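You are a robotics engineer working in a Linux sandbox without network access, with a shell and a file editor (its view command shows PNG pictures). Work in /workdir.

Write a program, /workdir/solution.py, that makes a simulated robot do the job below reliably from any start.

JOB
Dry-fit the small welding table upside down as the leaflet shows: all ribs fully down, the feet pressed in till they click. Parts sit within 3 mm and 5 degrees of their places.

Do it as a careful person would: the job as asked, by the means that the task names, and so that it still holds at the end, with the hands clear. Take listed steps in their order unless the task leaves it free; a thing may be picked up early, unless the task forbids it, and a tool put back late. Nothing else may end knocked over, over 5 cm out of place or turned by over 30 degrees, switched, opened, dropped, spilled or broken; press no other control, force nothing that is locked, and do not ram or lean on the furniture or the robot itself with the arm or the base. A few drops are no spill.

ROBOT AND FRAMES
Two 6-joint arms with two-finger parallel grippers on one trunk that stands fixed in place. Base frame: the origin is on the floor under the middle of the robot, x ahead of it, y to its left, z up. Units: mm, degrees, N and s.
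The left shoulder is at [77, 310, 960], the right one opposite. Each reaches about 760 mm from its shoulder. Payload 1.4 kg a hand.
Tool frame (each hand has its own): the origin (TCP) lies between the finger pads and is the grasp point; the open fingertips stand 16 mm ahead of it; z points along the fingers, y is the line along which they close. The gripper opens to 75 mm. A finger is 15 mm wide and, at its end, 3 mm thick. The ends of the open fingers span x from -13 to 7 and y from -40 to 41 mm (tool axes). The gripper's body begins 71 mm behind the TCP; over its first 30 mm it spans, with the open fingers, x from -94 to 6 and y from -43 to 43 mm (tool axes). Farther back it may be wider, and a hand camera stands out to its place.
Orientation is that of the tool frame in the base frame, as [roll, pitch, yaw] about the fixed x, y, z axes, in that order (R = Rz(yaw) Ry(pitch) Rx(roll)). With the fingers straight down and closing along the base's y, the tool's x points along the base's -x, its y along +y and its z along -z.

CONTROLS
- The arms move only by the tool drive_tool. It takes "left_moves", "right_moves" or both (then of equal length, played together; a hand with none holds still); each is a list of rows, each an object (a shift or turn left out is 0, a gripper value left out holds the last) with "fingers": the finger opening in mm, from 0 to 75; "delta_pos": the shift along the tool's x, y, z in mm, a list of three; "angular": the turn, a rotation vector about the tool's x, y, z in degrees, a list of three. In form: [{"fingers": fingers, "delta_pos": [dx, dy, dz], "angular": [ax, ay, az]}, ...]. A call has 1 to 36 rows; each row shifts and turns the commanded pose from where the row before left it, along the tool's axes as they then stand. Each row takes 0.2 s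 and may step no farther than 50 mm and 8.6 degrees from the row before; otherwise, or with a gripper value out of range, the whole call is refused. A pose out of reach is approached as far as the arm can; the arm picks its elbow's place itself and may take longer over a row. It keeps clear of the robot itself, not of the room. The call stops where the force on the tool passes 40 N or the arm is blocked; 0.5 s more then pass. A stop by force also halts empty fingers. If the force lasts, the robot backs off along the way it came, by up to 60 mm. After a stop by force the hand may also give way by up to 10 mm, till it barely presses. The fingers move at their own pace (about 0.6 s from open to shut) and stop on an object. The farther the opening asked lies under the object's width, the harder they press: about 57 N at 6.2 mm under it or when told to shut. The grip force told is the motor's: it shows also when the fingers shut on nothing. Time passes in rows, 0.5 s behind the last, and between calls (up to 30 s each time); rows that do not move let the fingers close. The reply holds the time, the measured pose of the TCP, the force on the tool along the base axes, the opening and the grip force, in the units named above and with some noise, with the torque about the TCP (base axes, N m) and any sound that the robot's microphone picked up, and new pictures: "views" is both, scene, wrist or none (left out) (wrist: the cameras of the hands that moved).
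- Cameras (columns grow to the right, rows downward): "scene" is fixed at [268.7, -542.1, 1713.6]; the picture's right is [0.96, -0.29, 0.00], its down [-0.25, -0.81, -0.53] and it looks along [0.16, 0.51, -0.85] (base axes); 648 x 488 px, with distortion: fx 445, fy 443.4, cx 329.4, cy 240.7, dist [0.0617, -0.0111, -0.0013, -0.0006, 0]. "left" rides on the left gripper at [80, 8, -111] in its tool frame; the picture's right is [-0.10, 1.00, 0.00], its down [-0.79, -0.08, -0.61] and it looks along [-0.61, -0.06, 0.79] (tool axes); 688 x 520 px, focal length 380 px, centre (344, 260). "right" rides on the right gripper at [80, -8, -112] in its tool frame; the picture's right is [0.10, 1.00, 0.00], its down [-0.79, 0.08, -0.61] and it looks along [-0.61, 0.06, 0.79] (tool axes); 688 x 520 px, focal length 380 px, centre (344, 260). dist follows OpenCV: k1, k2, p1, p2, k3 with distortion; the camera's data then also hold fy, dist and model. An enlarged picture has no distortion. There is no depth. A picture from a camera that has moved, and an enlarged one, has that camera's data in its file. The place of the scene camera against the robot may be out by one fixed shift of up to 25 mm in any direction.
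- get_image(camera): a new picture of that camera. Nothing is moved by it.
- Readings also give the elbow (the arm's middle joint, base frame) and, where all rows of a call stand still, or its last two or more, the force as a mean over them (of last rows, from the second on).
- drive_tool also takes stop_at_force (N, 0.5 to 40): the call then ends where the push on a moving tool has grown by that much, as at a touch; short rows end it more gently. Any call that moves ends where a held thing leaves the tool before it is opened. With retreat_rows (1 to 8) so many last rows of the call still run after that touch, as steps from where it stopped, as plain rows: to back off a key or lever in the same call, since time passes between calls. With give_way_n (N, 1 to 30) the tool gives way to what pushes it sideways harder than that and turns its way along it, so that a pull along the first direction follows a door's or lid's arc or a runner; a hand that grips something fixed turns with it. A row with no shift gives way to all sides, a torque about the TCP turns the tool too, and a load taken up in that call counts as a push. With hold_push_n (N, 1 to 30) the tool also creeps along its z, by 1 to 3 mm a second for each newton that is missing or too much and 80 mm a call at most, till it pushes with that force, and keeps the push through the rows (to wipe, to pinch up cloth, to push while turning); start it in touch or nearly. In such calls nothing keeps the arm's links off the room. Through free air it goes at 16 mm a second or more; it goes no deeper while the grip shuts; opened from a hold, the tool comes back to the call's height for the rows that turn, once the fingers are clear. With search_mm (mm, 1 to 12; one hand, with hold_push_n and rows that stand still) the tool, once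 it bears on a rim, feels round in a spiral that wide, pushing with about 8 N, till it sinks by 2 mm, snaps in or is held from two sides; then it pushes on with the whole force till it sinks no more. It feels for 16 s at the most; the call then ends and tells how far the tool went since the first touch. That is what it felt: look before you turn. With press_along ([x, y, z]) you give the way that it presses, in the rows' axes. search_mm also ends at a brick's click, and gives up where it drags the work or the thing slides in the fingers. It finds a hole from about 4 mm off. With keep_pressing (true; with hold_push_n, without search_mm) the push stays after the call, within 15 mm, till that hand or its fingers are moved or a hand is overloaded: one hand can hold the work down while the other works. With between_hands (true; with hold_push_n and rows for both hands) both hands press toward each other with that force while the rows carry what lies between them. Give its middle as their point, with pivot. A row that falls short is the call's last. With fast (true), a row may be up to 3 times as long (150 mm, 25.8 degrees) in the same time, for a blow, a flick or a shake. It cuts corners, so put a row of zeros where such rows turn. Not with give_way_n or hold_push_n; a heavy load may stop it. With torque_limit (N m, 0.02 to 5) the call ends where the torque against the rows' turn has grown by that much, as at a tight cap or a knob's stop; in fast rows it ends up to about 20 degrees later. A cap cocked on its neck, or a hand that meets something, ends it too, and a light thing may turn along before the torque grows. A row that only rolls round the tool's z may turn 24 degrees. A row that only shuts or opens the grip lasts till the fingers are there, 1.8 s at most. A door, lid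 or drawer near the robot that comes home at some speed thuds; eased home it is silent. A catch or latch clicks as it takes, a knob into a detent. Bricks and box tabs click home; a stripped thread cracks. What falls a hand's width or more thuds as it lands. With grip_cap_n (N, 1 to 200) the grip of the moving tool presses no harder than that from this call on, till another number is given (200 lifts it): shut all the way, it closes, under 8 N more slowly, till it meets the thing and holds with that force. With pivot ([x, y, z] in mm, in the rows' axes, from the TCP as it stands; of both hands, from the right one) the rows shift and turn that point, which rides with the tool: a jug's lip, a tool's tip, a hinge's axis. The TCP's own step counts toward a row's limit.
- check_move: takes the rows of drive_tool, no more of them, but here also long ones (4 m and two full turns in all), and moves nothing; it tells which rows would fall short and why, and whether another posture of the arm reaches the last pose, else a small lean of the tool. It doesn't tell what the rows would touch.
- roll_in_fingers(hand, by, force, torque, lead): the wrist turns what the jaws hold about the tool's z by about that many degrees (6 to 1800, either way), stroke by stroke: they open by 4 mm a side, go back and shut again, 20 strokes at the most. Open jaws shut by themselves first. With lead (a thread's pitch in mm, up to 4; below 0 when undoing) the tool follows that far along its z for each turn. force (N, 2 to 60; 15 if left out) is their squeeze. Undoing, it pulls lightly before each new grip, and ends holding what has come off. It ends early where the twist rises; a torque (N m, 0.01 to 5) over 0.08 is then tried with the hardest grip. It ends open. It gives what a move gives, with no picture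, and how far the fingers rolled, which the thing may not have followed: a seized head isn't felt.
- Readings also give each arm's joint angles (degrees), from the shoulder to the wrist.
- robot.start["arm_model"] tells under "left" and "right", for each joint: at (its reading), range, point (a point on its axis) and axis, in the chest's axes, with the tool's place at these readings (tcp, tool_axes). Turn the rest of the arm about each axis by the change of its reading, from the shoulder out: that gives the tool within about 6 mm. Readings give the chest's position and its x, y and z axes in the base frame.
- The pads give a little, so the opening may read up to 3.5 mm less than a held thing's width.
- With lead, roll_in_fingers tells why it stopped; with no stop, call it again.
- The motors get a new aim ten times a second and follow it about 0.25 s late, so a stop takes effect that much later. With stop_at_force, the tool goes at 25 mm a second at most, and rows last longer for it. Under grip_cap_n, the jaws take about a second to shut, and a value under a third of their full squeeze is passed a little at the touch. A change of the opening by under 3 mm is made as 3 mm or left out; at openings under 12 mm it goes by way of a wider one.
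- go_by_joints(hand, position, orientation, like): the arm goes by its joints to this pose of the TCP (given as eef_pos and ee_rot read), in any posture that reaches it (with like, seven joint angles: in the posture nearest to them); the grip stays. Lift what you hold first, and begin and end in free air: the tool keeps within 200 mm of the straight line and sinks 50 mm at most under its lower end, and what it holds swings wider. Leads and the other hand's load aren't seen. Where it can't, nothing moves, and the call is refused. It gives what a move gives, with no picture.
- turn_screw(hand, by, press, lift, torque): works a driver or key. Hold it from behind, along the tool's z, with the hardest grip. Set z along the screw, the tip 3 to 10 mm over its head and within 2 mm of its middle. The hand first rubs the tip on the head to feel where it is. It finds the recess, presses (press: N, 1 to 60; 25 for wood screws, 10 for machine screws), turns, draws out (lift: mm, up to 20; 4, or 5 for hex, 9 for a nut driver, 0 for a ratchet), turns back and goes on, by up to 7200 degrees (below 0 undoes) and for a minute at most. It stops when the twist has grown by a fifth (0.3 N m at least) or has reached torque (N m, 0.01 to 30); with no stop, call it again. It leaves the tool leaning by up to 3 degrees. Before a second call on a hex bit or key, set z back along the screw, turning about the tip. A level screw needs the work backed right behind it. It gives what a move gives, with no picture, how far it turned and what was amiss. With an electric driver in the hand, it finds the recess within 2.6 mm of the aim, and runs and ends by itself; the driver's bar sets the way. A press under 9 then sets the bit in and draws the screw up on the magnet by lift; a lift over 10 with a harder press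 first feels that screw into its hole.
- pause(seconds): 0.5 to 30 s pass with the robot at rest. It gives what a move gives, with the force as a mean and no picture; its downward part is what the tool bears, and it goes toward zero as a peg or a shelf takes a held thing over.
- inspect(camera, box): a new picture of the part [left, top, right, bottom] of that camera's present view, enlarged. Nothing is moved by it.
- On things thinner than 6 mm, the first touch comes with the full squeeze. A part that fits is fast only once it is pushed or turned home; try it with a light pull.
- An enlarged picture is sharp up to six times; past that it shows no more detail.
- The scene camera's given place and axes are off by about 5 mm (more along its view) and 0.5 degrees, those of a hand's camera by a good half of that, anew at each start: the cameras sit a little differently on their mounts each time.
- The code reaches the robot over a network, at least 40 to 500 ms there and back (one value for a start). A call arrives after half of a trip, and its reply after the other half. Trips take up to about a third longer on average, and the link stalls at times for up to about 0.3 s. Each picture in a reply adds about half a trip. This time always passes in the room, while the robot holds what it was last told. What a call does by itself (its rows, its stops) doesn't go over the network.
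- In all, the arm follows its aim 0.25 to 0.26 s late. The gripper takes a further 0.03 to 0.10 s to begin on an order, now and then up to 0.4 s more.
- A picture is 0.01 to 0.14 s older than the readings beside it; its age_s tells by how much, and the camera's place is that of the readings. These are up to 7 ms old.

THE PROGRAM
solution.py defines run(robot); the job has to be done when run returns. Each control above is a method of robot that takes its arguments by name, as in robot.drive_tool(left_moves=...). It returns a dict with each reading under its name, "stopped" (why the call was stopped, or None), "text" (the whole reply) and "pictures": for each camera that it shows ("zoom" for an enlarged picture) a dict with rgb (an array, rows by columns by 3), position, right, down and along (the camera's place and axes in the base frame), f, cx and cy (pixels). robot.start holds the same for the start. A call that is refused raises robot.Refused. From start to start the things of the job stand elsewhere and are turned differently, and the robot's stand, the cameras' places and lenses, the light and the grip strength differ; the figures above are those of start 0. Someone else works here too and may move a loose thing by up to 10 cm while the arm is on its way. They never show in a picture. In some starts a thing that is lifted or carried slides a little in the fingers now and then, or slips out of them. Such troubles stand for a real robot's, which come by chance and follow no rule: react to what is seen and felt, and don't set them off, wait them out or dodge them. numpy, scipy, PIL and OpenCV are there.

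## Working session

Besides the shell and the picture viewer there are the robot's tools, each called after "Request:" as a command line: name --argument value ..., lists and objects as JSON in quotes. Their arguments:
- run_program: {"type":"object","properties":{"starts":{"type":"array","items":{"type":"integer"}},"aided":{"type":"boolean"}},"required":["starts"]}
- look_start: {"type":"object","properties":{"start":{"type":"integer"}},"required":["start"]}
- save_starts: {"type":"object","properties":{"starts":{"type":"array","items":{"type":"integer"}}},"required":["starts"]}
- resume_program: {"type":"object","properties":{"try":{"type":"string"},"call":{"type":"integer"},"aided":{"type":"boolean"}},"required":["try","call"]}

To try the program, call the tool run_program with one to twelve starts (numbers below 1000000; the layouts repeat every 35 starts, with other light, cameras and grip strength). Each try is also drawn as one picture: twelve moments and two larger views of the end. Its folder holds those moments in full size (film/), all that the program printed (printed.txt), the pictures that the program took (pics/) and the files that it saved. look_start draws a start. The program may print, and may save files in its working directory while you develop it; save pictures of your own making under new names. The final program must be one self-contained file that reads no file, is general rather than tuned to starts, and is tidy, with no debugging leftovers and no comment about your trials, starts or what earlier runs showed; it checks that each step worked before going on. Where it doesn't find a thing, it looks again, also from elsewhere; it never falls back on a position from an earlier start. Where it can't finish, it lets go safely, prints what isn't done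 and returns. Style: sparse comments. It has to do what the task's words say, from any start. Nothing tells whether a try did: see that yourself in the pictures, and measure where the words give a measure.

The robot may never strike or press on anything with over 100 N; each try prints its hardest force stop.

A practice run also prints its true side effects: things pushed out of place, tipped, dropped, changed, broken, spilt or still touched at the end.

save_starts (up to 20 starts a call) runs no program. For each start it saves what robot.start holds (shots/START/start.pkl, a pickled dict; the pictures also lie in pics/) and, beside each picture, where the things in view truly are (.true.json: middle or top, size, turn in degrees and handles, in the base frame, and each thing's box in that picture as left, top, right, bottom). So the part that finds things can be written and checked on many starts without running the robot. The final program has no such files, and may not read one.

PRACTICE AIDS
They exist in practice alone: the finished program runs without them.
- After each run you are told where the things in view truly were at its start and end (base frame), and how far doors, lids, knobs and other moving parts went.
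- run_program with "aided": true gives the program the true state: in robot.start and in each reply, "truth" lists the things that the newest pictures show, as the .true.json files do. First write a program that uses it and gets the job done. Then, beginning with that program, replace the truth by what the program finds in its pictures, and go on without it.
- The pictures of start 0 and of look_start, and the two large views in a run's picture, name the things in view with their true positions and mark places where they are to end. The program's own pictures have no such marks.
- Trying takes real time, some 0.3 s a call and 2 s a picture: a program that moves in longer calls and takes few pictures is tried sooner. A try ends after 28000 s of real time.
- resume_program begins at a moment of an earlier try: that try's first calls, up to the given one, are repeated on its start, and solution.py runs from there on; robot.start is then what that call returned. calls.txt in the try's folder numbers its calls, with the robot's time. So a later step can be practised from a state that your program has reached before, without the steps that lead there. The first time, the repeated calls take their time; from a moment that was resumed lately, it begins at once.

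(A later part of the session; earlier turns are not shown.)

Request:
run_program --starts '[262,263,264,265,266,267,268,269,270,271,272,273]' --aided true

```text
start 262: the program ran to its end; ended at 1865 s after 697 calls; force stops 0; side effects: none; picture: runs/057_start262/film.png
truly, at the start (base frame, mm): slotted table plate middle [499.0, -51.0, 743.0], turned -90.0 degrees; long tabbed rib middle [362.0, 264.0, 773.0], turned 13.0 degrees; long tabbed rib middle [370.0, 229.0, 773.0], turned 13.0 degrees; long tabbed rib middle [378.0, 194.0, 773.0], turned 13.0 degrees; long tabbed rib middle [386.0, 159.0, 773.0], turned 13.0 degrees; short cross rib middle [539.0, -243.0, 770.0], turned 2.0 degrees; short cross rib middle [540.0, -279.0, 770.0], turned 2.0 degrees; short cross rib middle [542.0, -315.0, 770.0], turned 2.0 degrees; short cross rib middle [543.0, -351.0, 770.0], turned 2.0 degrees; short cross rib middle [544.0, -387.0, 770.0], turned 2.0 degrees; short cross rib middle [545.0, -423.0, 770.0], turned 2.0 degrees; square tube leg middle [331.0, 335.0, 800.0], turned 97.0 degrees; square tube leg middle [611.0, 354.0, 800.0], turned 30.0 degrees; square tube leg middle [586.0, 174.0, 800.0], turned 108.0 degrees; square tube leg middle [444.0, 399.0, 800.0], turned -169.0 degrees; push-in foot middle [349.0, -463.0, 752.0], turned 10.0 degrees
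truly, at the end (base frame, mm): slotted table plate middle [360.0, -51.0, 743.0], turned -90.0 degrees; long tabbed rib middle [275.0, -51.0, 765.0], turned -90.0 degrees; long tabbed rib middle [310.0, -51.0, 765.0], turned -90.0 degrees; long tabbed rib middle [445.0, -51.0, 765.0], turned -90.0 degrees; long tabbed rib middle [409.0, -51.0, 765.0], turned -90.0 degrees; short cross rib middle [359.0, -18.0, 768.0], turned 0.0 degrees; short cross rib middle [359.0, -84.0, 768.0], turned 0.0 degrees; short cross rib middle [359.0, -187.0, 768.0], turned 0.0 degrees; short cross rib middle [359.0, -150.0, 768.0], turned 0.0 degrees; short cross rib middle [359.0, 48.0, 768.0], turned 0.0 degrees; short cross rib middle [359.0, 84.0, 768.0], turned 0.0 degrees; square tube leg middle [426.0, 66.0, 806.0], turned 90.0 degrees; square tube leg middle [427.0, -168.0, 806.0], turned -90.0 degrees; square tube leg middle [292.0, 65.0, 806.0], turned 0.0 degrees; square tube leg middle [292.0, -169.0, 806.0], turned 90.0 degrees; push-in foot middle [426.0, 66.0, 866.0], turned -180.0 degrees
The table is dry-fitted.

start 263: the program ran to its end; ended at 2946 s after 1025 calls; force stops 0; side effects: none; picture: runs/057_start263/film.png
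truly, at the start (base frame, mm): slotted table plate middle [481.0, -38.0, 743.0], turned 10.0 degrees; long tabbed rib middle [489.0, 347.0, 773.0], turned 3.0 degrees; long tabbed rib middle [492.0, 311.0, 773.0], turned 3.0 degrees; long tabbed rib middle [494.0, 275.0, 773.0], turned 3.0 degrees; long tabbed rib middle [496.0, 239.0, 773.0], turned 3.0 degrees; short cross rib middle [515.0, -205.0, 770.0], turned 1.0 degrees; short cross rib middle [515.0, -241.0, 770.0], turned 1.0 degrees; short cross rib middle [516.0, -277.0, 770.0], turned 1.0 degrees; short cross rib middle [517.0, -313.0, 770.0], turned 1.0 degrees; short cross rib middle [517.0, -349.0, 770.0], turned 1.0 degrees; short cross rib middle [518.0, -385.0, 770.0], turned 1.0 degrees; square tube leg middle [594.0, 155.0, 800.0], turned 25.0 degrees; square tube leg middle [539.0, 425.0, 800.0], turned 158.0 degrees; square tube leg middle [269.0, 258.0, 800.0], turned 172.0 degrees; square tube leg middle [394.0, 480.0, 800.0], turned -154.0 degrees; push-in foot middle [648.0, -264.0, 752.0], turned -101.0 degrees
truly, at the end (base frame, mm): slotted table plate middle [384.0, -33.0, 743.0], turned 10.0 degrees; long tabbed rib middle [399.0, -116.0, 765.0], turned 11.0 degrees; long tabbed rib middle [393.0, -81.0, 765.0], turned 11.0 degrees; long tabbed rib middle [375.0, 16.0, 765.0], turned 11.0 degrees; long tabbed rib middle [368.0, 51.0, 765.0], turned 10.0 degrees; short cross rib middle [251.0, -57.0, 768.0], turned 101.0 degrees; short cross rib middle [286.0, -51.0, 768.0], turned 100.0 degrees; short cross rib middle [481.0, -15.0, 768.0], turned 100.0 degrees; short cross rib middle [416.0, -27.0, 768.0], turned 100.0 degrees; short cross rib middle [351.0, -39.0, 768.0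], turned 100.0 degrees; short cross rib middle [517.0, -8.0, 768.0], turned 101.0 degrees; square tube leg middle [257.0, 12.0, 806.0], turned 10.0 degrees; square tube leg middle [281.0, -120.0, 806.0], turned 101.0 degrees; square tube leg middle [511.0, -78.0, 806.0], turned 100.0 degrees; square tube leg middle [487.0, 54.0, 806.0], turned -169.0 degrees; push-in foot middle [257.0, 12.0, 866.0], turned 10.0 degrees
The table is dry-fitted.

start 264: the program ran to its end; ended at 3034 s after 1107 calls; force stops 0; side effects: st leg1 is still touched; picture: runs/057_start264/film.png
truly, at the start (base frame, mm): slotted table plate middle [478.0, -110.0, 743.0], turned 176.0 degrees; long tabbed rib middle [421.0, 297.0, 773.0], turned 8.0 degrees; long tabbed rib middle [426.0, 262.0, 773.0], turned 8.0 degrees; long tabbed rib middle [431.0, 226.0, 773.0], turned 8.0 degrees; long tabbed rib middle [436.0, 190.0, 773.0], turned 8.0 degrees; short cross rib middle [499.0, -256.0, 770.0], turned -2.0 degrees; short cross rib middle [498.0, -292.0, 770.0], turned -2.0 degrees; short cross rib middle [497.0, -328.0, 770.0], turned -2.0 degrees; short cross rib middle [496.0, -364.0, 770.0], turned -2.0 degrees; short cross rib middle [495.0, -400.0, 770.0], turned -2.0 degrees; short cross rib middle [494.0, -436.0, 770.0], turned -2.0 degrees; square tube leg middle [474.0, 364.0, 800.0], turned 120.0 degrees; square tube leg middle [560.0, 387.0, 800.0], turned 53.0 degrees; square tube leg middle [624.0, 104.0, 800.0], turned 1.0 degrees; square tube leg middle [483.0, 97.0, 800.0], turned -106.0 degrees; push-in foot middle [283.0, -59.0, 752.0], turned -175.0 degrees
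truly, at the end (base frame, mm): slotted table plate middle [371.0, -46.0, 743.0], turned 180.0 degrees; long tabbed rib middle [310.0, -93.0, 771.0], turned -174.0 degrees; long tabbed rib middle [289.0, 76.0, 762.0], turned 6.0 degrees; long tabbed rib middle [293.0, 40.0, 771.0], turned 6.0 degrees; long tabbed rib middle [305.0, -58.0, 771.0], turned 6.0 degrees; short cross rib middle [434.0, 5.0, 773.0], turned 97.0 degrees; short cross rib middle [266.0, -12.0, 773.0], turned 97.0 degrees; short cross rib middle [332.0, -5.0, 773.0], turned 97.0 degrees; short cross rib middle [398.0, 2.0, 773.0], turned 97.0 degrees; short cross rib middle [201.0, -20.0, 773.0], turned 97.0 degrees; short cross rib middle [165.0, -23.0, 773.0], turned 97.0 degrees; square tube leg middle [407.0, 71.0, 800.0], turned 96.0 degrees; square tube leg middle [192.0, -87.0, 848.0], turned -173.0 degrees; square tube leg middle [624.0, 104.0, 800.0], turned 1.0 degrees; square tube leg middle [424.0, -63.0, 806.0], turned -83.0 degrees; push-in foot middle [342.0, -259.0, 752.0], turned 120.0 degrees
                  ~~^~~
ZeroDivisionError: division by zero

start 265: the program ran to its end; ended at 2704 s after 938 calls; force stops 0; side effects: none; picture: runs/057_start265/film.png
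truly, at the start (base frame, mm): slotted table plate middle [472.0, -63.0, 743.0], turned 93.0 degrees; long tabbed rib middle [480.0, 244.0, 773.0], turned -1.0 degrees; long tabbed rib middle [479.0, 208.0, 773.0], turned -1.0 degrees; long tabbed rib middle [478.0, 172.0, 773.0], turned -1.0 degrees; long tabbed rib middle [478.0, 136.0, 773.0], turned -1.0 degrees; short cross rib middle [499.0, -311.0, 770.0], turned 0.0 degrees; short cross rib middle [499.0, -347.0, 770.0], turned 0.0 degrees; short cross rib middle [499.0, -383.0, 770.0], turned 0.0 degrees; short cross rib middle [498.0, -419.0, 770.0], turned 0.0 degrees; short cross rib middle [498.0, -455.0, 770.0], turned 0.0 degrees; short cross rib middle [498.0, -491.0, 770.0], turned 0.0 degrees; square tube leg middle [559.0, 306.0, 800.0], turned -58.0 degrees; square tube leg middle [630.0, 340.0, 800.0], turned -74.0 degrees; square tube leg middle [296.0, 216.0, 800.0], turned 68.0 degrees; square tube leg middle [533.0, 424.0, 800.0], turned -15.0 degrees; push-in foot middle [378.0, -272.0, 752.0], turned -125.0 degrees
truly, at the end (base frame, mm): slotted table plate middle [468.0, -62.0, 743.0], turned 93.0 degrees; long tabbed rib middle [419.0, -65.0, 765.0], turned -87.0 degrees; long tabbed rib middle [383.0, -67.0, 765.0], turned -87.0 degrees; long tabbed rib middle [517.0, -60.0, 765.0], turned -87.0 degrees; long tabbed rib middle [553.0, -58.0, 765.0], turned -87.0 degrees; short cross rib middle [466.0, -30.0, 768.0], turned 3.0 degrees; short cross rib middle [475.0, -197.0, 768.0], turned 3.0 degrees; short cross rib middle [470.0, -95.0, 768.0], turned 3.0 degrees; short cross rib middle [473.0, -161.0, 768.0], turned 3.0 degrees; short cross rib middle [463.0, 36.0, 768.0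], turned 3.0 degrees; short cross rib middle [461.0, 72.0, 768.0], turned 3.0 degrees; square tube leg middle [394.0, 51.0, 806.0], turned -87.0 degrees; square tube leg middle [407.0, -183.0, 806.0], turned -87.0 degrees; square tube leg middle [541.0, -176.0, 806.0], turned 3.0 degrees; square tube leg middle [529.0, 58.0, 806.0], turned 3.0 degrees; push-in foot middle [541.0, -176.0, 866.0], turned -87.0 degrees
The table is dry-fitted.

start 266: the program ran to its end; ended at 1871 s after 694 calls; force stops 0; side effects: none; picture: runs/057_start266/film.png
truly, at the start (base frame, mm): slotted table plate middle [464.0, -67.0, 743.0], turned 3.0 degrees; long tabbed rib middle [432.0, 210.0, 773.0], turned -13.0 degrees; long tabbed rib middle [423.0, 175.0, 773.0], turned -13.0 degrees; long tabbed rib middle [415.0, 140.0, 773.0], turned -13.0 degrees; long tabbed rib middle [407.0, 105.0, 773.0], turned -13.0 degrees; short cross rib middle [529.0, -290.0, 770.0], turned 7.0 degrees; short cross rib middle [534.0, -326.0, 770.0], turned 7.0 degrees; short cross rib middle [538.0, -361.0, 770.0], turned 7.0 degrees; short cross rib middle [543.0, -397.0, 770.0], turned 7.0 degrees; short cross rib middle [547.0, -433.0, 770.0], turned 7.0 degrees; short cross rib middle [552.0, -469.0, 770.0], turned 7.0 degrees; square tube leg middle [469.0, 286.0, 800.0], turned 20.0 degrees; square tube leg middle [537.0, 443.0, 800.0], turned 3.0 degrees; square tube leg middle [593.0, 414.0, 800.0], turned -54.0 degrees; square tube leg middle [291.0, 363.0, 800.0], turned -45.0 degrees; push-in foot middle [527.0, -213.0, 752.0], turned -8.0 degrees
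truly, at the end (base frame, mm): slotted table plate middle [378.0, -37.0, 743.0], turned -11.0 degrees; long tabbed rib middle [394.0, 47.0, 765.0], turned -11.0 degrees; long tabbed rib middle [387.0, 12.0, 765.0], turned -11.0 degrees; long tabbed rib middle [368.0, -85.0, 765.0], turned -11.0 degrees; long tabbed rib middle [361.0, -120.0, 765.0], turned -11.0 degrees; short cross rib middle [410.0, -43.0, 768.0], turned 79.0 degrees; short cross rib middle [345.0, -31.0, 768.0], turned 79.0 degrees; short cross rib middle [510.0, -63.0, 768.0], turned 79.0 degrees; short cross rib middle [475.0, -56.0, 768.0], turned 79.0 degrees; short cross rib middle [281.0, -18.0, 768.0], turned 79.0 degrees; short cross rib middle [246.0, -11.0, 768.0], turned 79.0 degrees; square tube leg middle [506.0, 6.0, 806.0], turned -11.0 degrees; square tube leg middle [479.0, -125.0, 806.0], turned -11.0 degrees; square tube leg middle [250.0, -80.0, 806.0], turned 169.0 degrees; square tube leg middle [276.0, 52.0, 806.0], turned 169.0 degrees; push-in foot middle [250.0, -80.0, 866.0], turned 79.0 degrees
The table is dry-fitted.

start 267: the program ran to its end; ended at 3121 s after 1035 calls; force stops 0; side effects: none; picture: runs/057_start267/film.png
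truly, at the start (base frame, mm): slotted table plate middle [457.0, -70.0, 743.0], turned -159.0 degrees; long tabbed rib middle [454.0, 265.0, 773.0], turned -2.0 degrees; long tabbed rib middle [453.0, 229.0, 773.0], turned -2.0 degrees; long tabbed rib middle [452.0, 193.0, 773.0], turned -2.0 degrees; long tabbed rib middle [451.0, 157.0, 773.0], turned -2.0 degrees; short cross rib middle [571.0, -277.0, 770.0], turned 3.0 degrees; short cross rib middle [573.0, -313.0, 770.0], turned 3.0 degrees; short cross rib middle [574.0, -349.0, 770.0], turned 3.0 degrees; short cross rib middle [576.0, -385.0, 770.0], turned 3.0 degrees; short cross rib middle [578.0, -421.0, 770.0], turned 3.0 degrees; short cross rib middle [580.0, -457.0, 770.0], turned 3.0 degrees; square tube leg middle [452.0, 323.0, 800.0], turned -110.0 degrees; square tube leg middle [347.0, 388.0, 800.0], turned 98.0 degrees; square tube leg middle [265.0, 204.0, 800.0], turned 122.0 degrees; square tube leg middle [653.0, 271.0, 800.0], turned 132.0 degrees; push-in foot middle [323.0, -375.0, 752.0], turned 121.0 degrees
truly, at the end (base frame, mm): slotted table plate middle [369.0, -13.0, 743.0], turned 170.0 degrees; long tabbed rib middle [354.0, -97.0, 765.0], turned -10.0 degrees; long tabbed rib middle [383.0, 71.0, 765.0], turned -10.0 degrees; long tabbed rib middle [377.0, 35.0, 765.0], turned -10.0 degrees; long tabbed rib middle [360.0, -62.0, 765.0], turned -10.0 degrees; short cross rib middle [336.0, -8.0, 768.0], turned 80.0 degrees; short cross rib middle [401.0, -19.0, 768.0], turned 80.0 degrees; short cross rib middle [502.0, -36.0, 768.0], turned 80.0 degrees; short cross rib middle [466.0, -30.0, 768.0], turned 80.0 degrees; short cross rib middle [271.0, 3.0, 768.0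], turned 80.0 degrees; short cross rib middle [235.0, 9.0, 768.0], turned 80.0 degrees; square tube leg middle [495.0, 33.0, 806.0], turned -100.0 degrees; square tube leg middle [264.0, 73.0, 806.0], turned 80.0 degrees; square tube leg middle [473.0, -99.0, 806.0], turned 80.0 degrees; square tube leg middle [242.0, -60.0, 806.0], turned 80.0 degrees; push-in foot middle [242.0, -60.0, 866.0], turned 170.0 degrees
The table is dry-fitted.

start 268: the program ran to its end; ended at 2063 s after 787 calls; force stops 0; side effects: none; picture: runs/057_start268/film.png
truly, at the start (base frame, mm): slotted table plate middle [465.0, -52.0, 743.0], turned 179.0 degrees; long tabbed rib middle [376.0, 247.0, 773.0], turned 5.0 degrees; long tabbed rib middle [379.0, 211.0, 773.0], turned 5.0 degrees; long tabbed rib middle [382.0, 175.0, 773.0], turned 5.0 degrees; long tabbed rib middle [385.0, 139.0, 773.0], turned 5.0 degrees; short cross rib middle [504.0, -234.0, 770.0], turned 28.0 degrees; short cross rib middle [521.0, -265.0, 770.0], turned 28.0 degrees; short cross rib middle [538.0, -297.0, 770.0], turned 28.0 degrees; short cross rib middle [555.0, -329.0, 770.0], turned 28.0 degrees; short cross rib middle [572.0, -360.0, 770.0], turned 28.0 degrees; short cross rib middle [590.0, -392.0, 770.0], turned 28.0 degrees; square tube leg middle [506.0, 347.0, 800.0], turned 113.0 degrees; square tube leg middle [567.0, 333.0, 800.0], turned -61.0 degrees; square tube leg middle [616.0, 181.0, 800.0], turned -60.0 degrees; square tube leg middle [337.0, 494.0, 800.0], turned -54.0 degrees; push-in foot middle [419.0, -520.0, 752.0], turned -115.0 degrees
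truly, at the end (base frame, mm): slotted table plate middle [364.0, -22.0, 743.0], turned 178.0 degrees; long tabbed rib middle [367.0, 63.0, 765.0], turned -2.0 degrees; long tabbed rib middle [361.0, -107.0, 765.0], turned -2.0 degrees; long tabbed rib middle [362.0, -71.0, 765.0], turned -2.0 degrees; long tabbed rib middle [366.0, 27.0, 765.0], turned -2.0 degrees; short cross rib middle [397.0, -24.0, 768.0], turned 88.0 degrees; short cross rib middle [331.0, -21.0, 768.0], turned 88.0 degrees; short cross rib middle [499.0, -28.0, 768.0], turned 88.0 degrees; short cross rib middle [463.0, -26.0, 768.0], turned 88.0 degrees; short cross rib middle [265.0, -19.0, 768.0], turned 88.0 degrees; short cross rib middle [229.0, -17.0, 768.0], turned 88.0 degrees; square tube leg middle [478.0, -94.0, 806.0], turned 88.0 degrees; square tube leg middle [249.0, 49.0, 806.0], turned -92.0 degrees; square tube leg middle [244.0, -85.0, 806.0], turned -92.0 degrees; square tube leg middle [484.0, 40.0, 806.0], turned -92.0 degrees; push-in foot middle [484.0, 40.0, 866.0], turned -92.0 degrees
The table is dry-fitted.

start 269: the program ran to its end; ended at 2417 s after 821 calls; force stops 0; side effects: none; picture: runs/057_start269/film.png
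truly, at the start (base frame, mm): slotted table plate middle [450.0, -74.0, 743.0], turned -91.0 degrees; long tabbed rib middle [476.0, 227.0, 773.0], turned 2.0 degrees; long tabbed rib middle [477.0, 191.0, 773.0], turned 2.0 degrees; long tabbed rib middle [478.0, 155.0, 773.0], turned 2.0 degrees; long tabbed rib middle [480.0, 119.0, 773.0], turned 2.0 degrees; short cross rib middle [515.0, -299.0, 770.0], turned 21.0 degrees; short cross rib middle [528.0, -333.0, 770.0], turned 21.0 degrees; short cross rib middle [541.0, -366.0, 770.0], turned 21.0 degrees; short cross rib middle [554.0, -400.0, 770.0], turned 21.0 degrees; short cross rib middle [567.0, -433.0, 770.0], turned 21.0 degrees; short cross rib middle [579.0, -467.0, 770.0], turned 21.0 degrees; square tube leg middle [295.0, 372.0, 800.0], turned 132.0 degrees; square tube leg middle [495.0, 290.0, 800.0], turned 73.0 degrees; square tube leg middle [622.0, 355.0, 800.0], turned -107.0 degrees; square tube leg middle [659.0, 240.0, 800.0], turned -111.0 degrees; push-in foot middle [372.0, -374.0, 752.0], turned -126.0 degrees
truly, at the end (base frame, mm): slotted table plate middle [446.0, -74.0, 743.0], turned -91.0 degrees; long tabbed rib middle [361.0, -73.0, 765.0], turned -91.0 degrees; long tabbed rib middle [397.0, -73.0, 765.0], turned -91.0 degrees; long tabbed rib middle [495.0, -75.0, 765.0], turned -91.0 degrees; long tabbed rib middle [531.0, -75.0, 765.0], turned 89.0 degrees; short cross rib middle [446.0, -41.0, 768.0], turned -1.0 degrees; short cross rib middle [445.0, -107.0, 768.0], turned -1.0 degrees; short cross rib middle [448.0, 61.0, 768.0], turned -1.0 degrees; short cross rib middle [447.0, 25.0, 768.0], turned -1.0 degrees; short cross rib middle [445.0, -173.0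, 768.0], turned -1.0 degrees; short cross rib middle [444.0, -209.0, 768.0], turned -1.0 degrees; square tube leg middle [515.0, 42.0, 806.0], turned 179.0 degrees; square tube leg middle [511.0, -192.0, 806.0], turned -91.0 degrees; square tube leg middle [380.0, 44.0, 806.0], turned -1.0 degrees; square tube leg middle [377.0, -190.0, 806.0], turned 179.0 degrees; push-in foot middle [511.0, -192.0, 866.0], turned -91.0 degrees
The table is dry-fitted.

start 270: the program ran to its end; ended at 2001 s after 740 calls; force stops 0; side effects: none; picture: runs/057_start270/film.png
truly, at the start (base frame, mm): slotted table plate middle [396.0, 1.0, 743.0], turned -10.0 degrees; long tabbed rib middle [437.0, 278.0, 773.0], turned -6.0 degrees; long tabbed rib middle [434.0, 242.0, 773.0], turned -6.0 degrees; long tabbed rib middle [430.0, 207.0, 773.0], turned -6.0 degrees; long tabbed rib middle [426.0, 171.0, 773.0], turned -6.0 degrees; short cross rib middle [488.0, -256.0, 770.0], turned -6.0 degrees; short cross rib middle [484.0, -292.0, 770.0], turned -6.0 degrees; short cross rib middle [481.0, -328.0, 770.0], turned -6.0 degrees; short cross rib middle [477.0, -364.0, 770.0], turned -6.0 degrees; short cross rib middle [474.0, -400.0, 770.0], turned -6.0 degrees; short cross rib middle [470.0, -436.0, 770.0], turned -6.0 degrees; square tube leg middle [336.0, 386.0, 800.0], turned 89.0 degrees; square tube leg middle [252.0, 397.0, 800.0], turned 62.0 degrees; square tube leg middle [436.0, 402.0, 800.0], turned -97.0 degrees; square tube leg middle [230.0, 310.0, 800.0], turned 15.0 degrees; push-in foot middle [284.0, -533.0, 752.0], turned -20.0 degrees
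truly, at the end (base frame, mm): slotted table plate middle [394.0, 1.0, 743.0], turned -10.0 degrees; long tabbed rib middle [409.0, 85.0, 765.0], turned -10.0 degrees; long tabbed rib middle [403.0, 49.0, 765.0], turned -10.0 degrees; long tabbed rib middle [386.0, -48.0, 765.0], turned -10.0 degrees; long tabbed rib middle [379.0, -83.0, 765.0], turned -10.0 degrees; short cross rib middle [261.0, 25.0, 768.0], turned 80.0 degrees; short cross rib middle [297.0, 18.0, 768.0], turned 80.0 degrees; short cross rib middle [427.0, -5.0, 768.0], turned 80.0 degrees; short cross rib middle [362.0, 6.0, 768.0], turned 80.0 degrees; short cross rib middle [492.0, -17.0, 768.0], turned 80.0 degrees; short cross rib middle [527.0, -23.0, 768.0], turned 80.0 degrees; square tube leg middle [498.0, -86.0, 806.0], turned -10.0 degrees; square tube leg middle [291.0, 87.0, 806.0], turned -100.0 degrees; square tube leg middle [521.0, 46.0, 806.0], turned -100.0 degrees; square tube leg middle [268.0, -44.0, 806.0], turned -10.0 degrees; push-in foot middle [498.0, -86.0, 866.0], turned -10.0 degrees
The table is dry-fitted.

start 271: the program ran to its end; ended at 2933 s after 897 calls; force stops 0; side effects: none; picture: runs/057_start271/film.png
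truly, at the start (base frame, mm): slotted table plate middle [414.0, -66.0, 743.0], turned -86.0 degrees; long tabbed rib middle [410.0, 243.0, 773.0], turned 0.0 degrees; long tabbed rib middle [410.0, 207.0, 773.0], turned 0.0 degrees; long tabbed rib middle [410.0, 171.0, 773.0], turned 0.0 degrees; long tabbed rib middle [410.0, 135.0, 773.0], turned 0.0 degrees; short cross rib middle [474.0, -286.0, 770.0], turned 20.0 degrees; short cross rib middle [486.0, -320.0, 770.0], turned 20.0 degrees; short cross rib middle [499.0, -353.0, 770.0], turned 20.0 degrees; short cross rib middle [511.0, -387.0, 770.0], turned 20.0 degrees; short cross rib middle [523.0, -421.0, 770.0], turned 20.0 degrees; short cross rib middle [536.0, -455.0, 770.0], turned 20.0 degrees; square tube leg middle [212.0, 99.0, 800.0], turned -154.0 degrees; square tube leg middle [410.0, 301.0, 800.0], turned 10.0 degrees; square tube leg middle [569.0, 102.0, 800.0], turned 179.0 degrees; push-in foot middle [232.0, -126.0, 752.0], turned 153.0 degrees; push-in foot middle [262.0, -435.0, 752.0], turned 112.0 degrees
truly, at the end (base frame, mm): slotted table plate middle [411.0, -66.0, 743.0], turned -86.0 degrees; long tabbed rib middle [326.0, -72.0, 765.0], turned -86.0 degrees; long tabbed rib middle [361.0, -69.0, 765.0], turned -86.0 degrees; long tabbed rib middle [495.0, -60.0, 765.0], turned -86.0 degrees; long tabbed rib middle [460.0, -62.0, 765.0], turned -86.0 degrees; short cross rib middle [413.0, -99.0, 768.0], turned 4.0 degrees; short cross rib middle [408.0, -33.0, 768.0], turned 4.0 degrees; short cross rib middle [420.0, -201.0, 768.0], turned 4.0 degrees; short cross rib middle [418.0, -165.0, 768.0], turned 4.0 degrees; short cross rib middle [403.0, 33.0, 768.0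], turned 4.0 degrees; short cross rib middle [400.0, 69.0, 768.0], turned 4.0 degrees; square tube leg middle [486.0, -178.0, 806.0], turned -176.0 degrees; square tube leg middle [352.0, -187.0, 806.0], turned -176.0 degrees; square tube leg middle [334.0, 47.0, 806.0], turned 94.0 degrees; square tube leg middle [469.0, 56.0, 806.0], turned -176.0 degrees; push-in foot middle [334.0, 47.0, 866.0], turned -176.0 degrees
The table is dry-fitted.

start 272: the program ran to its end; ended at 2329 s after 750 calls; force stops 0; side effects: none; picture: runs/057_start272/film.png
truly, at the start (base frame, mm): slotted table plate middle [462.0, -38.0, 743.0], turned -89.0 degrees; long tabbed rib middle [411.0, 269.0, 773.0], turned 10.0 degrees; long tabbed rib middle [417.0, 233.0, 773.0], turned 10.0 degrees; long tabbed rib middle [424.0, 198.0, 773.0], turned 10.0 degrees; long tabbed rib middle [430.0, 162.0, 773.0], turned 10.0 degrees; short cross rib middle [508.0, -262.0, 770.0], turned 25.0 degrees; short cross rib middle [523.0, -295.0, 770.0], turned 25.0 degrees; short cross rib middle [539.0, -328.0, 770.0], turned 25.0 degrees; short cross rib middle [554.0, -360.0, 770.0], turned 25.0 degrees; short cross rib middle [570.0, -393.0, 770.0], turned 25.0 degrees; short cross rib middle [585.0, -425.0, 770.0], turned 25.0 degrees; square tube leg middle [362.0, 336.0, 800.0], turned -28.0 degrees; square tube leg middle [371.0, 417.0, 800.0], turned -63.0 degrees; square tube leg middle [654.0, 325.0, 800.0], turned -36.0 degrees; square tube leg middle [558.0, 415.0, 800.0], turned 136.0 degrees; push-in foot middle [328.0, -303.0, 752.0], turned -98.0 degrees
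truly, at the end (base frame, mm): slotted table plate middle [458.0, -40.0, 743.0], turned -89.0 degrees; long tabbed rib middle [373.0, -42.0, 765.0], turned -89.0 degrees; long tabbed rib middle [408.0, -41.0, 765.0], turned -89.0 degrees; long tabbed rib middle [507.0, -39.0, 765.0], turned -89.0 degrees; long tabbed rib middle [543.0, -38.0, 765.0], turned 91.0 degrees; short cross rib middle [457.0, -7.0, 768.0], turned 1.0 degrees; short cross rib middle [458.0, -73.0, 768.0], turned 1.0 degrees; short cross rib middle [455.0, 95.0, 768.0], turned 1.0 degrees; short cross rib middle [455.0, 59.0, 768.0], turned 1.0 degrees; short cross rib middle [459.0, -139.0, 768.0], turned 1.0 degrees; short cross rib middle [460.0, -175.0, 768.0], turned 1.0 degrees; square tube leg middle [522.0, 78.0, 806.0], turned -89.0 degrees; square tube leg middle [527.0, -156.0, 806.0], turned -179.0 degrees; square tube leg middle [393.0, -159.0, 806.0], turned -89.0 degrees; square tube leg middle [388.0, 76.0, 806.0], turned -88.0 degrees; push-in foot middle [388.0, 76.0, 866.0], turned -88.0 degrees
The table is dry-fitted.

start 273: the program ran to its end; ended at 2589 s after 1037 calls; force stops 0; side effects: none; picture: runs/057_start273/film.png
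truly, at the start (base frame, mm): slotted table plate middle [543.0, 16.0, 743.0], turned -91.0 degrees; long tabbed rib middle [507.0, 327.0, 773.0], turned 7.0 degrees; long tabbed rib middle [512.0, 291.0, 773.0], turned 7.0 degrees; long tabbed rib middle [516.0, 255.0, 773.0], turned 7.0 degrees; long tabbed rib middle [520.0, 220.0, 773.0], turned 7.0 degrees; short cross rib middle [526.0, -187.0, 770.0], turned 0.0 degrees; short cross rib middle [526.0, -223.0, 770.0], turned 0.0 degrees; short cross rib middle [526.0, -259.0, 770.0], turned 0.0 degrees; short cross rib middle [526.0, -295.0, 770.0], turned 0.0 degrees; short cross rib middle [526.0, -331.0, 770.0], turned 0.0 degrees; short cross rib middle [526.0, -367.0, 770.0], turned 0.0 degrees; square tube leg middle [336.0, 125.0, 800.0], turned 92.0 degrees; square tube leg middle [509.0, 387.0, 800.0], turned 162.0 degrees; square tube leg middle [645.0, 459.0, 800.0], turned 167.0 degrees; square tube leg middle [489.0, 462.0, 800.0], turned -66.0 degrees; push-in foot middle [412.0, -406.0, 752.0], turned 130.0 degrees
truly, at the end (base frame, mm): slotted table plate middle [500.0, 18.0, 743.0], turned -75.0 degrees; long tabbed rib middle [418.0, -3.0, 765.0], turned -75.0 degrees; long tabbed rib middle [582.0, 40.0, 765.0], turned -75.0 degrees; long tabbed rib middle [548.0, 31.0, 765.0], turned -75.0 degrees; long tabbed rib middle [453.0, 6.0, 765.0], turned -75.0 degrees; short cross rib middle [475.0, 114.0, 768.0], turned 15.0 degrees; short cross rib middle [466.0, 149.0, 768.0], turned -165.0 degrees; short cross rib middle [525.0, -78.0, 768.0], turned 15.0 degrees; short cross rib middle [509.0, -14.0, 768.0], turned 15.0 degrees; short cross rib middle [492.0, 50.0, 768.0], turned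 15.0 degrees; short cross rib middle [534.0, -113.0, 768.0], turned 15.0 degrees; square tube leg middle [595.0, -78.0, 806.0], turned 15.0 degrees; square tube leg middle [465.0, -113.0, 806.0], turned 15.0 degrees; square tube leg middle [405.0, 115.0, 806.0], turned -165.0 degrees; square tube leg middle [535.0, 148.0, 806.0], turned -75.0 degrees; push-in foot middle [595.0, -78.0, 866.0], turned 105.0 degrees
The table is dry-fitted.
```

```bash
cd /workdir; for s in $(seq 262 273); do echo "$(grep -h MODE runs/057_start$s/log.txt | cut -d' ' -f4) $(grep -hE ' OPEN |SKIPPED' runs/057_start$s/log.txt | awk '{printf "%s:%s ", $1, $NF}') | open $(grep -h ' open ' runs/057_start$s/log.txt | awk '{printf "%s ", $NF}')"; W=600 ./R 57 $s; done
```

```text
C  | open 1.50 0.60 0.60 1.02 
== 262 ins 18

523 F-foot 423,-161,882 L@insert S(59 0.86 0|422,-162,871|23) 
630 F-foot 291,-163,882 L@insert S(53 0.88 0|291,-165,873|18) 
D 63:1.78 544:1.80 622:1.80 706:1.80 802:1.80  | open 1.13 0.60 0.30 1.20 
== 263 ins 19

210 F-cross 407,-15,819 L@insert S(194 0.88 0|403,-17,767|1) 
303 F-cross 505,3,817 L@insert S(75 0.78 0|504,2,766|1) L@pick S(538 0.97 0|506,-193,770|0) 
420 F-cross 274,-43,816 L@insert S(180 0.90 0|273,-43,767|0) 
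513 F-leg 498,-67,854 L@insert S(63 0.93 0|498,-65,809|0) 
591 F-leg 471,64,857 L@insert S(44 0.85 0|470,65,807|1) 
674 F-leg 230,-73,822 L@insert S(97 0.89 0|269,-113,806|0) 
758 F-leg 231,30,834 L@insert S(15 0.77 0|241,17,807|2) S(106 0.94 0|241,18,806|2) L@pick S(73 0.75 0|426,-427,751|1) 
A 223:1.80 888:-0.60 930:0.23 1020:0.95 1032:1.14  | open 1.12 2.22 1.50 1.20 
== 264 ins 26
L@advance S(269 0.74 0|395,72,746|95) S(67 0.70 0|477,102,802|0) R23 H !278:Snaga part is not fully down R5 !613:Snaga part does not go in  !631:the part or the plate is out !656:the plate was not found []  !681:the plate was not found []  !743:Snaga part is not fully down !772:Snaga part is not fully down R8 H R14 H S(-8 0.61 0|180,-11,805|1) S(6 0.71 0|184,-11,814|6) S(5 0.65 0|224,-135,805|7) !959:a part was not found  S(74 0.72 0|270,344,799|0) S(49 0.69 0|632,97,799|178) !1107:Snaga part does not go in  
B 413:SKIPPED 643:-0.58 690:1.80  | open 1.04 1.20 0.60 0.70 
== 265 ins 23
R22 H !621:Snaga part does not go in  R9 H L@advance S(2 1.00 0|389,66,874|130) S(1 1.00 0|382,48,878|8) !793:a part was not found  S(-21 0.98 56|440,-390,748|67) S(10 0.73 0|393,65,876|55) S(106 0.79 0|273,-312,755|90) R11 H 
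C  | open 0.84 1.20 1.80 1.12 
== 266 ins 18

484 F-foot 500,3,881 L@insert S(85 0.76 0|495,0,875|28) 
590 F-foot 269,52,884 L@insert S(8 0.77 0|265,49,875|28) S(30 0.77 0|265,50,875|28) 
D 63:1.80 544:-0.60 591:0.00 633:1.80 680:1.80 762:1.80 866:1.80  | open 1.20 2.07 0.30 0.60 
== 267 ins 18
L@pick S(359 0.75 0|463,251,772|0) 
234 F-cross 400,-26,816 L@insert S(234 0.89 0|399,-28,768|0) 
302 F-cross 332,-19,791 L@insert S(317 0.94 0|333,-22,789|0) 
418 F-cross 270,-1,816 L@insert S(265 0.90 0|272,-1,768|0) 
513 F-leg 490,26,847 L@insert S(62 0.98 0|494,22,849|179) R7 H S(214 0.91 0|271,-269,800|179) R13 H 
650 F-leg 486,30,841 L@insert S(61 0.94 0|493,23,802|0) 
732 F-leg 421,-136,824 L@insert S(82 0.92 0|468,-109,806|0) 
835 F-leg 274,-199,810 L@set_down S(136 0.83 0|271,-194,802|0) 
A 63:1.80 422:1.80 526:-0.60 570:1.80  | open 1.79 0.30 0.89 0.88 
== 268 ins 18
L@advance S(411 0.78 0|381,207,772|4) L@advance S(86 0.74 0|363,460,800|0) R9 H R9 H 
B 444:SKIPPED 669:-0.60 718:1.80  | open 1.20 1.44 0.73 0.83 
== 269 ins 23
R8 H !647:Snaga part does not go in  R7 H 
C  | open 1.20 1.41 1.20 0.30 
== 270 ins 18
!51:a part is out of sight  
500 F-foot 507,71,858 L@insert S(79 0.86 0|521,60,871|19) 
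575 F-foot 502,-71,876 L@insert S(70 0.81 0|501,-71,875|26) 
682 F-foot 255,-57,871 L@insert S(61 0.71 0|268,-38,871|8) 
D 59:1.20 451:1.80 559:1.80 607:1.80 714:1.80  | open 1.75 0.30 0.60 1.50 
== 271 ins 18

182 F-cross 408,-97,816 L@insert S(231 0.92 0|406,-98,767|0) 
295 F-cross 415,-163,816 L@insert S(262 0.88 0|413,-164,789|0) 
421 F-leg 479,-179,853 L@insert S(51 0.89 0|480,-177,807|0) 
499 F-leg 462,57,857 L@insert S(266 0.89 0|457,124,785|113) R7 H 
576 F-leg 453,62,843 L@insert S(59 0.91 0|461,57,806|0) 
684 F-leg 326,47,854 L@insert S(42 0.87 0|327,46,807|0) 
A 441:-0.60 509:-0.60 552:1.80  | open 1.04 1.20 1.20 0.63 
== 272 ins 18
R9 H R13 L@advance S(237 0.79 0|395,-263,754|90) R7 H R8 H 
B 639:SKIPPED 880:-0.58 929:1.80  | open 2.10 1.46 0.46 1.04 
== 273 ins 35
!344:Snaga part does not go in  !572:Snaga part does not go in  R8 H !858:Snaga part does not go in  R8 H 
```

```bash
cd /workdir && W=170 ./L 57 264 "HOP|TROUBLE|SEEK|OPEN|FLIPPED|REPLY|seen|check " 400 | awk '$1>=120 && $1<=660' | grep -v "check .* False" | cut -c1-165; awk '$1>=44 && $1<=56' runs/057_start270/log.txt | cut -c1-120 | tail -12
```

```text
121 289 check long True 0.90 149.74 [-0.0 -0.3 0.0 -0.0 0.1 -0.1] #35 #36
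121 289 HOP long left True 3.79 [426.0 223.0 798.0] [371.8 -2.0 790.0] [-1.7 -20.0] 5.00 [0.0 0.0 0.0]
139 336 seen [-0.3 0.0 0.6 -0.4 -0.2 0.0]
144 347 check long True 0.87 139.34 [-0.1 0.2 0.5 -3.5 0.0 0.1] #44 #45
144 347 HOP long left True 5.20 [431.3 187.6 798.6] [366.0 -99.9 790.0] [-1.7 -20.0] 5.00 [0.0 0.0 0.0]
165 403 seen [0.2 0.2 0.6 -0.4 -0.1 -0.1]
170 414 check long True 0.92 225.88 [-0.0 -0.1 0.3 0.2 0.0 0.0] #53 #54
170 414 HOP long left True 7.07 [416.4 294.2 798.3] [364.1 -135.5 790.0] [-2.5 -30.0] 5.00 [0.0 0.0 0.0]
179 447 REPLY drive_tool stopped in row 19 (left hand): the held thing left the tool; the commanded pose is now the measured one heard: thud|stopped in row 19 (left 
181 449 TROUBLE Lost long advance
195 495 SEEK long 269.59 0.74 0 [395.4 72.0 746.5] 95.57 0.02
209 563 SEEK leg 67.88 0.70 0 [477.1 102.7 802.7] 0.41 0.08
223 627 OPEN 6 [476.7 102.9 861.2] 1.80
223 627 HOP long left False 23.76 [399.3 96.2 743.4] False [32.2 113.4] 44.00 [0.0 0.0 0.0]
252 724 HOP long right True 2.93 [252.1 -382.6 790.8] [364.1 -135.5 790.0] [-0.9 -10.0] 5.00 [0.0 0.0 0.0]
273 782 seen [0.4 -0.1 0.6 0.0 -0.3 0.0]
278 794 check long True 0.97 195.77 [-0.1 -7.7 -0.1 9.9 -0.0 -0.0] #87 #88
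278 794 TROUBLE Snag('a part is not fully down') [<FrameSummary file solution.py, line 2470 in advance>] 
278 794 HOP long right False 5.82 [373.4 26.4 789.9] False [-1.1 -10.0] 5.00 [0.0 0.0 0.0]
298 861 HOP long right True 4.28 [250.4 -420.7 789.3] [373.9 34.1 790.0] [-1.7 -20.0] 5.00 [0.0 0.0 0.0]
318 913 seen [-0.4 -0.2 0.3 0.4 -0.3 0.2]
323 924 check long True 0.95 224.35 [0.1 0.0 0.3 0.0 0.0 -0.1] #99 #100
323 924 HOP cross right True 4.03 [491.7 -329.8 791.8] [402.0 -53.0 790.0] [-1.7 -20.0] 5.00 [0.0 0.0 0.0]
348 992 seen [-0.1 0.3 -0.6 0.1 -0.2 0.1]
353 1003 check cross True 0.93 134.21 [0.1 0.3 -0.3 -0.2 -0.2 0.2] #108 #109
353 1003 HOP cross right True 3.66 [492.8 -293.9 791.9] [335.8 -49.2 790.0] [-1.7 -20.0] 5.00 [0.0 0.0 0.0]
374 1053 seen [-0.1 0.1 -0.0 -0.1 -0.1 -0.0]
379 1064 check cross True 0.86 146.72 [-0.1 0.2 -0.1 -0.0 -0.0 0.1] #117 #118
379 1064 HOP cross right True 6.40 [492.1 -258.4 791.5] [503.4 -59.2 790.0] [-2.5 -30.0] 5.00 [0.0 0.0 0.0]
403 1126 seen [0.6 0.8 0.0 0.6 -0.1 -0.0]
408 1137 check cross True 0.84 84.98 [0.0 0.0 -0.3 -0.4 -0.3 0.1] #126 #127
408 1137 HOP cross right True 5.14 [489.5 -367.3 795.9] [467.8 -57.1 790.0] [-1.7 -20.0] 5.00 [0.0 0.0 0.0]
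432 1200 seen [0.1 0.4 -0.2 -0.0 -0.2 0.1]
437 1210 check cross True 0.90 98.17 [0.2 0.3 0.4 -0.0 0.2 0.1] #135 #136
437 1210 HOP cross right True 3.65 [488.0 -402.8 795.2] [269.8 -45.3 790.0] [-1.7 -20.0] 5.00 [0.0 0.0 0.0]
460 1270 seen [-0.2 0.2 0.3 -0.2 0.1 0.1]
465 1281 check cross True 0.91 136.58 [0.1 -0.1 0.1 0.0 -0.0 0.1] #144 #145
465 1281 HOP cross right True 3.69 [472.2 -437.9 792.8] [233.9 -43.1 790.0] [-1.7 -20.0] 5.00 [0.0 0.0 0.0]
488 1341 seen [-0.1 0.1 -0.1 0.2 0.2 -0.0]
493 1352 check cross True 0.90 155.67 [-0.1 0.1 0.3 0.2 0.0 0.0] #153 #154
493 1352 HOP leg left True 6.25 [470.7 363.4 861.1] [489.6 9.0 866.0] [-2.5 -30.0] 30.00 [0.0 0.0 0.0]
519 1427 seen [-0.8 1.5 -0.1 -0.0 0.4 -0.2]
524 1438 check leg True 0.92 81.58 [0.3 0.1 0.1 -0.3 0.0 -0.2] #162 #163
524 1438 HOP leg right True 10.25 [476.7 102.9 861.2] [481.6 -124.5 866.0] [-3.2 -40.0] 30.00 [0.0 0.0 0.0]
553 1527 seen [0.7 -1.1 11.6 -0.1 0.8 0.1]
572 1576 seen [1.2 -1.1 10.3 -0.0 0.2 -0.1]
592 1628 seen [1.3 -1.3 16.8 -0.3 -0.0 -0.8]
612 1678 seen [-0.6 -1.2 16.3 -0.2 1.6 -0.5]
613 1682 TROUBLE Snag('a part does not go in') [<FrameSummary file solution.py, line 2470 in advance>] 
622 1708 HOP leg right True 5.16 [306.2 91.7 860.4] [481.7 -124.7 866.0] [-2.5 -30.0] 30.00 [0.0 0.0 0.0]
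631 1735 TROUBLE Trouble('the part or the plate is out of sight') [<FrameSummary file solution.py, line 2470 in advance>] 
656 1785 TROUBLE Trouble('the plate was not found') [] 
50 94 gather cross 0 [36.3 35.9 34.8 34.5 33.9 32.3]
50 94 open 1.20
50 94 open 1.41
50 94 open 1.20
50 94 open 0.30
50 94 gather leg 0 [30.1 23.0 21.6 21.3 8.2]
50 94 gather foot 0 [27.7 27.0 26.2 25.9]
50 94 go right 3 40.00
51 106 TROUBLE Trouble('a part is out of sight') [<FrameSummary file solution.py, line 2068 in check_end>] 
51 106 False
51 106 go left 3 40.00
52 107 go right 2 40.00
```

```bash
cd /workdir && awk '$1>=524 && $1<=634' runs/057_start264/log.txt | grep -vE " (go|watch|  still|still) " | cut -c1-128 | sed -E 's/\] \[[0-9. ]+\] #/] #/' | head -120
```

```text
524 1438 plate 0.94 385.64 3.37 [0.1 0.1 0.4 0.1 0.2 0.1] #162
524 1438 plate 0.92 480.94 0.49 [-0.0 -0.1 -0.2 -0.0 -0.0 -0.0] [0.0 -0.1 -0.1] #163
524 1438 check leg False 0.89 81.56 [0.3 0.1 0.1 -0.2 0.0 -0.1] #162 #163
524 1438 check leg True 0.92 81.58 [0.3 0.1 0.1 -0.3 0.0 -0.2] #162 #163
524 1438 HOP leg right True 10.25 [476.7 102.9 861.2] [481.6 -124.5 866.0] [-3.2 -40.0] 30.00 [0.0 0.0 0.0]
528 1453 spot leg 1.00 49.69 1.00 [-0.8 0.1 -0.5 -0.1 0.0 -0.0] #164
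530 1462 at grasp [-0.1 0.2 0.6 -0.0 -0.0 -0.2]
531 1463 gripped 29.40 [0.2 0.1 0.5 0.1 0.1 -0.0]
536 1481 plate 0.92 437.68 4.37 [1.3 -0.9 0.2 -0.0 0.2 0.0] [-0.3 0.1 -0.1] #166
536 1481 plate 0.93 71.76 5.13 [-1.2 0.3 -0.8 0.1 -0.4 0.1] [-0.1 0.1 0.1] #165
536 1481 held leg 0.90 62.34 [2.8 0.3 0.2 -0.2 -0.0 -0.4] #165 #166
536 1481 held leg 0.88 62.31 [3.7 0.4 -1.4 -0.4 0.6 -0.9] #165 #166
539 1494 poised [0.2 0.7 47.2 2.7 -2.8 -0.0]
541 1494 plate 0.91 437.64 0.74 [-0.2 0.0 -0.2 -0.1 0.0 0.0] [-0.0 -0.0 -0.1] #168
541 1494 plate 0.86 105.50 1.36 [0.1 -0.5 0.3 0.2 0.0 -0.0] [0.1 -0.0 0.1] #167
541 1494 held leg 0.91 63.62 [0.2 0.2 0.2 -0.1 0.3 0.2] #167 #168
541 1494 held leg 0.89 66.36 [0.3 0.2 -2.8 -0.1 0.4 0.2] #167 #168
544 1506 poised [-0.1 -0.2 46.3 2.6 -2.7 0.1]
545 1508 landed [0.0 -0.2 41.3 2.7 -2.8 -0.0]
546 1512 pushed [-1.7 -3.3 37.6 2.5 -2.6 -0.4]
547 1515 upright [-2.9 -1.7 27.2 -0.1 0.7 -0.2]
548 1517 lowered [-2.2 -1.6 12.9 0.1 0.6 -0.2]
549 1518 lowered [0.0 -0.7 11.9 0.0 -0.4 0.2]
550 1522 lowered [3.0 -1.4 12.7 -0.4 -0.7 0.1]
551 1527 lowered [3.3 -1.1 12.8 -0.4 -0.7 -0.0]
553 1527 plate 0.93 442.30 1.99 [-0.4 0.1 -0.4 -0.1 -0.0 0.0] [0.1 -0.1 -0.0] #170
553 1527 pressed [-0.1 -0.6 1.6 -0.4 0.3 -0.1]
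553 1527 held leg 0.82 44.61 [-0.8 -0.1 0.1 0.1 1.1 -0.2] #169 #170
553 1527 held leg 0.78 44.75 [-0.9 0.0 -2.8 -0.0 1.4 -0.2] #169 #170
553 1527 seen [0.7 -1.1 11.6 -0.1 0.8 0.1]
556 1539 RESYNC
558 1543 poised [-1.0 -1.1 45.4 2.4 -2.5 -0.0]
560 1543 plate 0.92 441.84 0.97 [-0.2 0.1 -0.3 -0.1 -0.0 0.0] [0.0 -0.0 -0.0] #172
560 1543 plate 0.88 100.51 0.44 [-0.0 0.4 -0.1 -0.1 -0.0 -0.0] [-0.1 0.2 -0.1] #171
560 1543 held leg 0.87 64.07 [1.3 -0.0 -1.3 0.3 0.1 0.1] #171 #172
560 1543 held leg 0.87 64.04 [1.8 -0.0 -3.4 0.3 0.5 0.1] #171 #172
563 1556 poised [0.5 -0.6 47.9 2.7 -2.7 -0.3]
564 1558 landed [-0.1 0.5 41.8 2.8 -2.9 -0.1]
565 1561 pushed [-1.1 -1.8 38.2 2.8 -2.7 -0.3]
566 1565 upright [-2.3 -1.0 29.0 0.0 0.4 -0.4]
567 1566 lowered [-1.9 0.1 12.4 0.1 0.3 -0.2]
568 1568 lowered [0.8 -0.0 11.0 -0.0 -0.4 0.1]
569 1572 lowered [2.3 -0.4 11.3 -0.3 -0.6 -0.0]
570 1576 lowered [3.7 -0.6 11.4 -0.1 -0.9 -0.2]
572 1576 plate 0.93 441.84 1.34 [-0.4 0.2 -0.3 -0.0 -0.0 0.1] [0.0 -0.1 0.1] #174
572 1576 pressed [-0.2 -0.2 1.8 -0.3 0.6 -0.1]
572 1576 held leg 0.86 43.07 [-1.6 -0.1 0.2 -0.1 0.5 -0.1] #173 #174
572 1576 held leg 0.91 43.60 [-2.4 -0.2 -7.5 -0.1 -0.1 -0.1] #173 #174
572 1576 seen [1.2 -1.1 10.3 -0.0 0.2 -0.1]
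576 1586 plate 0.94 640.67 2.02 [0.7 -0.1 0.3 0.1 0.1 -0.2] #176
576 1586 plate 0.89 115.51 1.08 [0.1 0.5 0.2 -0.0 -0.1 0.0] #175
576 1586 held leg 0.94 60.90 [1.0 -0.1 -1.3 0.3 -0.1 -0.1] #175 #176
578 1595 poised [0.5 0.8 47.5 2.8 -2.9 -0.0]
580 1595 plate 0.94 643.30 0.21 [-0.1 0.0 0.0 0.0 0.0 -0.0] [0.1 -0.1 -0.0] #178
580 1595 plate 0.91 96.53 0.23 [0.2 -0.2 0.1 0.0 0.0 -0.0] [0.0 -0.1 0.0] #177
580 1595 held leg 0.91 65.08 [0.4 0.0 0.8 -0.0 0.5 0.3] #177 #178
580 1595 held leg 0.94 66.66 [0.5 0.1 -3.3 -0.0 0.7 0.4] #177 #178
583 1607 poised [0.3 -0.4 46.6 2.8 -2.7 -0.1]
584 1610 landed [0.3 -0.1 41.4 2.8 -2.7 -0.0]
585 1613 pushed [-0.8 -1.6 37.4 2.9 -2.7 -0.2]
586 1616 upright [-2.5 -0.5 28.0 0.2 0.5 -0.3]
587 1618 lowered [-2.1 -0.2 11.2 0.3 0.4 -0.3]
588 1620 lowered [0.5 0.4 10.0 0.0 -0.5 0.2]
589 1624 lowered [3.4 0.1 10.5 -0.0 -0.9 -0.1]
590 1628 lowered [3.3 -0.3 10.6 -0.1 -0.9 -0.3]
592 1628 plate 0.93 641.63 0.15 [-0.1 -0.0 -0.1 0.0 0.0 -0.0] [-0.0 -0.0 -0.0] #180
592 1628 pressed [-0.3 -0.7 1.5 -0.4 0.4 -0.1]
592 1628 held leg 0.84 48.35 [-1.0 0.0 -0.2 -0.3 0.6 -0.6] #179 #180
592 1628 held leg 0.93 55.44 [-1.2 0.0 7.2 -0.4 0.5 -0.8] #179 #180
592 1628 seen [1.3 -1.3 16.8 -0.3 -0.0 -0.8]
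595 1640 RESYNC
597 1644 poised [-0.8 -0.6 46.3 2.6 -2.6 0.2]
599 1644 plate 0.94 643.73 0.03 [0.0 0.0 0.0 0.0 -0.0 -0.0] #182
599 1644 plate 0.87 99.53 0.70 [-0.3 -0.2 -0.2 0.0 -0.0 0.0] [0.0 -0.2 0.0] #181
599 1644 held leg 0.86 71.73 [1.3 -0.0 0.1 0.3 0.5 0.3] #181 #182
599 1644 held leg 0.93 58.94 [1.8 0.0 -6.4 0.4 0.9 0.4] #181 #182
601 1653 RESYNC
603 1658 poised [-0.3 0.0 46.9 2.6 -2.7 0.2]
604 1660 landed [0.2 -0.8 40.6 2.8 -2.7 -0.1]
605 1664 pushed [-1.5 -1.8 38.8 2.9 -2.6 -0.6]
606 1667 upright [-3.5 -1.0 28.9 0.2 0.8 -0.3]
607 1668 lowered [-2.6 -0.7 12.3 0.2 0.6 -0.1]
608 1670 lowered [0.5 -0.1 11.0 -0.1 -0.1 0.2]
609 1674 lowered [2.7 0.1 11.5 -0.1 -0.7 -0.2]
610 1678 lowered [3.1 -0.4 11.5 -0.2 -0.8 -0.2]
612 1678 plate 0.94 642.51 0.32 [-0.0 -0.1 -0.2 -0.0 0.0 0.0] [-0.1 0.1 -0.0] #184
612 1678 pressed [0.0 -0.8 1.5 -0.5 0.3 -0.1]
612 1678 held leg 0.73 52.67 [-0.8 -0.0 -0.5 -0.2 0.8 -0.5] #183 #184
612 1678 held leg 0.87 61.51 [0.4 -0.0 5.8 -0.3 2.1 -0.7] #183 #184
612 1678 seen [-0.6 -1.2 16.3 -0.2 1.6 -0.5]
613 1682 False
614 1682 held leg 0.81 41.27 [0.2 0.2 0.0 -0.1 -0.7 -0.1] #185
614 1682 held leg 1.00 28.00 [-1.8 -0.1 -11.1 0.4 -3.8 0.0] #185
617 1691 held leg 0.70 30.38 [1.5 0.1 -0.2 0.4 -2.1 -0.1] #186
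617 1691 held leg 0.99 34.51 [4.0 0.3 -5.8 0.3 -5.2 -0.1] #186
619 1698 set down [-0.0 -0.6 0.4 -0.2 -0.1 -0.1]
622 1708 HOP leg right True 5.16 [306.2 91.7 860.4] [481.7 -124.7 866.0] [-2.5 -30.0] 30.00 [0.0 0.0 0.0]
624 1713 spot leg 0.85 70.29 0.78 [-0.5 -0.5 0.1 -0.1 -0.2 1.1] #187
626 1723 at grasp [2.8 -0.3 1.8 -0.2 0.2 0.1]
627 1725 gripped 29.60 [2.2 0.2 1.4 -0.3 0.3 0.1]
631 1735 plate 0.28 652.39 2.56 [-0.2 0.4 -0.1 -0.1 0.1 -0.0] [0.4 -0.2 -0.1] #189
631 1735 plate 0.32 634.39 0.94 [-0.1 -0.1 0.0 0.1 -0.1 -0.0] [-1.2 -2.9 2.9] #189
631 1735 plate 0.39 161.34 2.05 [-0.1 0.7 -0.9 -0.1 -0.1 0.1] [-0.2 0.1 0.0] #188
631 1735 plate 0.45 118.99 6.99 [-2.2 0.2 -1.0 0.0 -0.4 0.1] #188
631 1735 TROUBLE Trouble('the part or the plate is out of sight') [<FrameSummary file solution.py, line 2470 in advance>] 
631 1735 False
```

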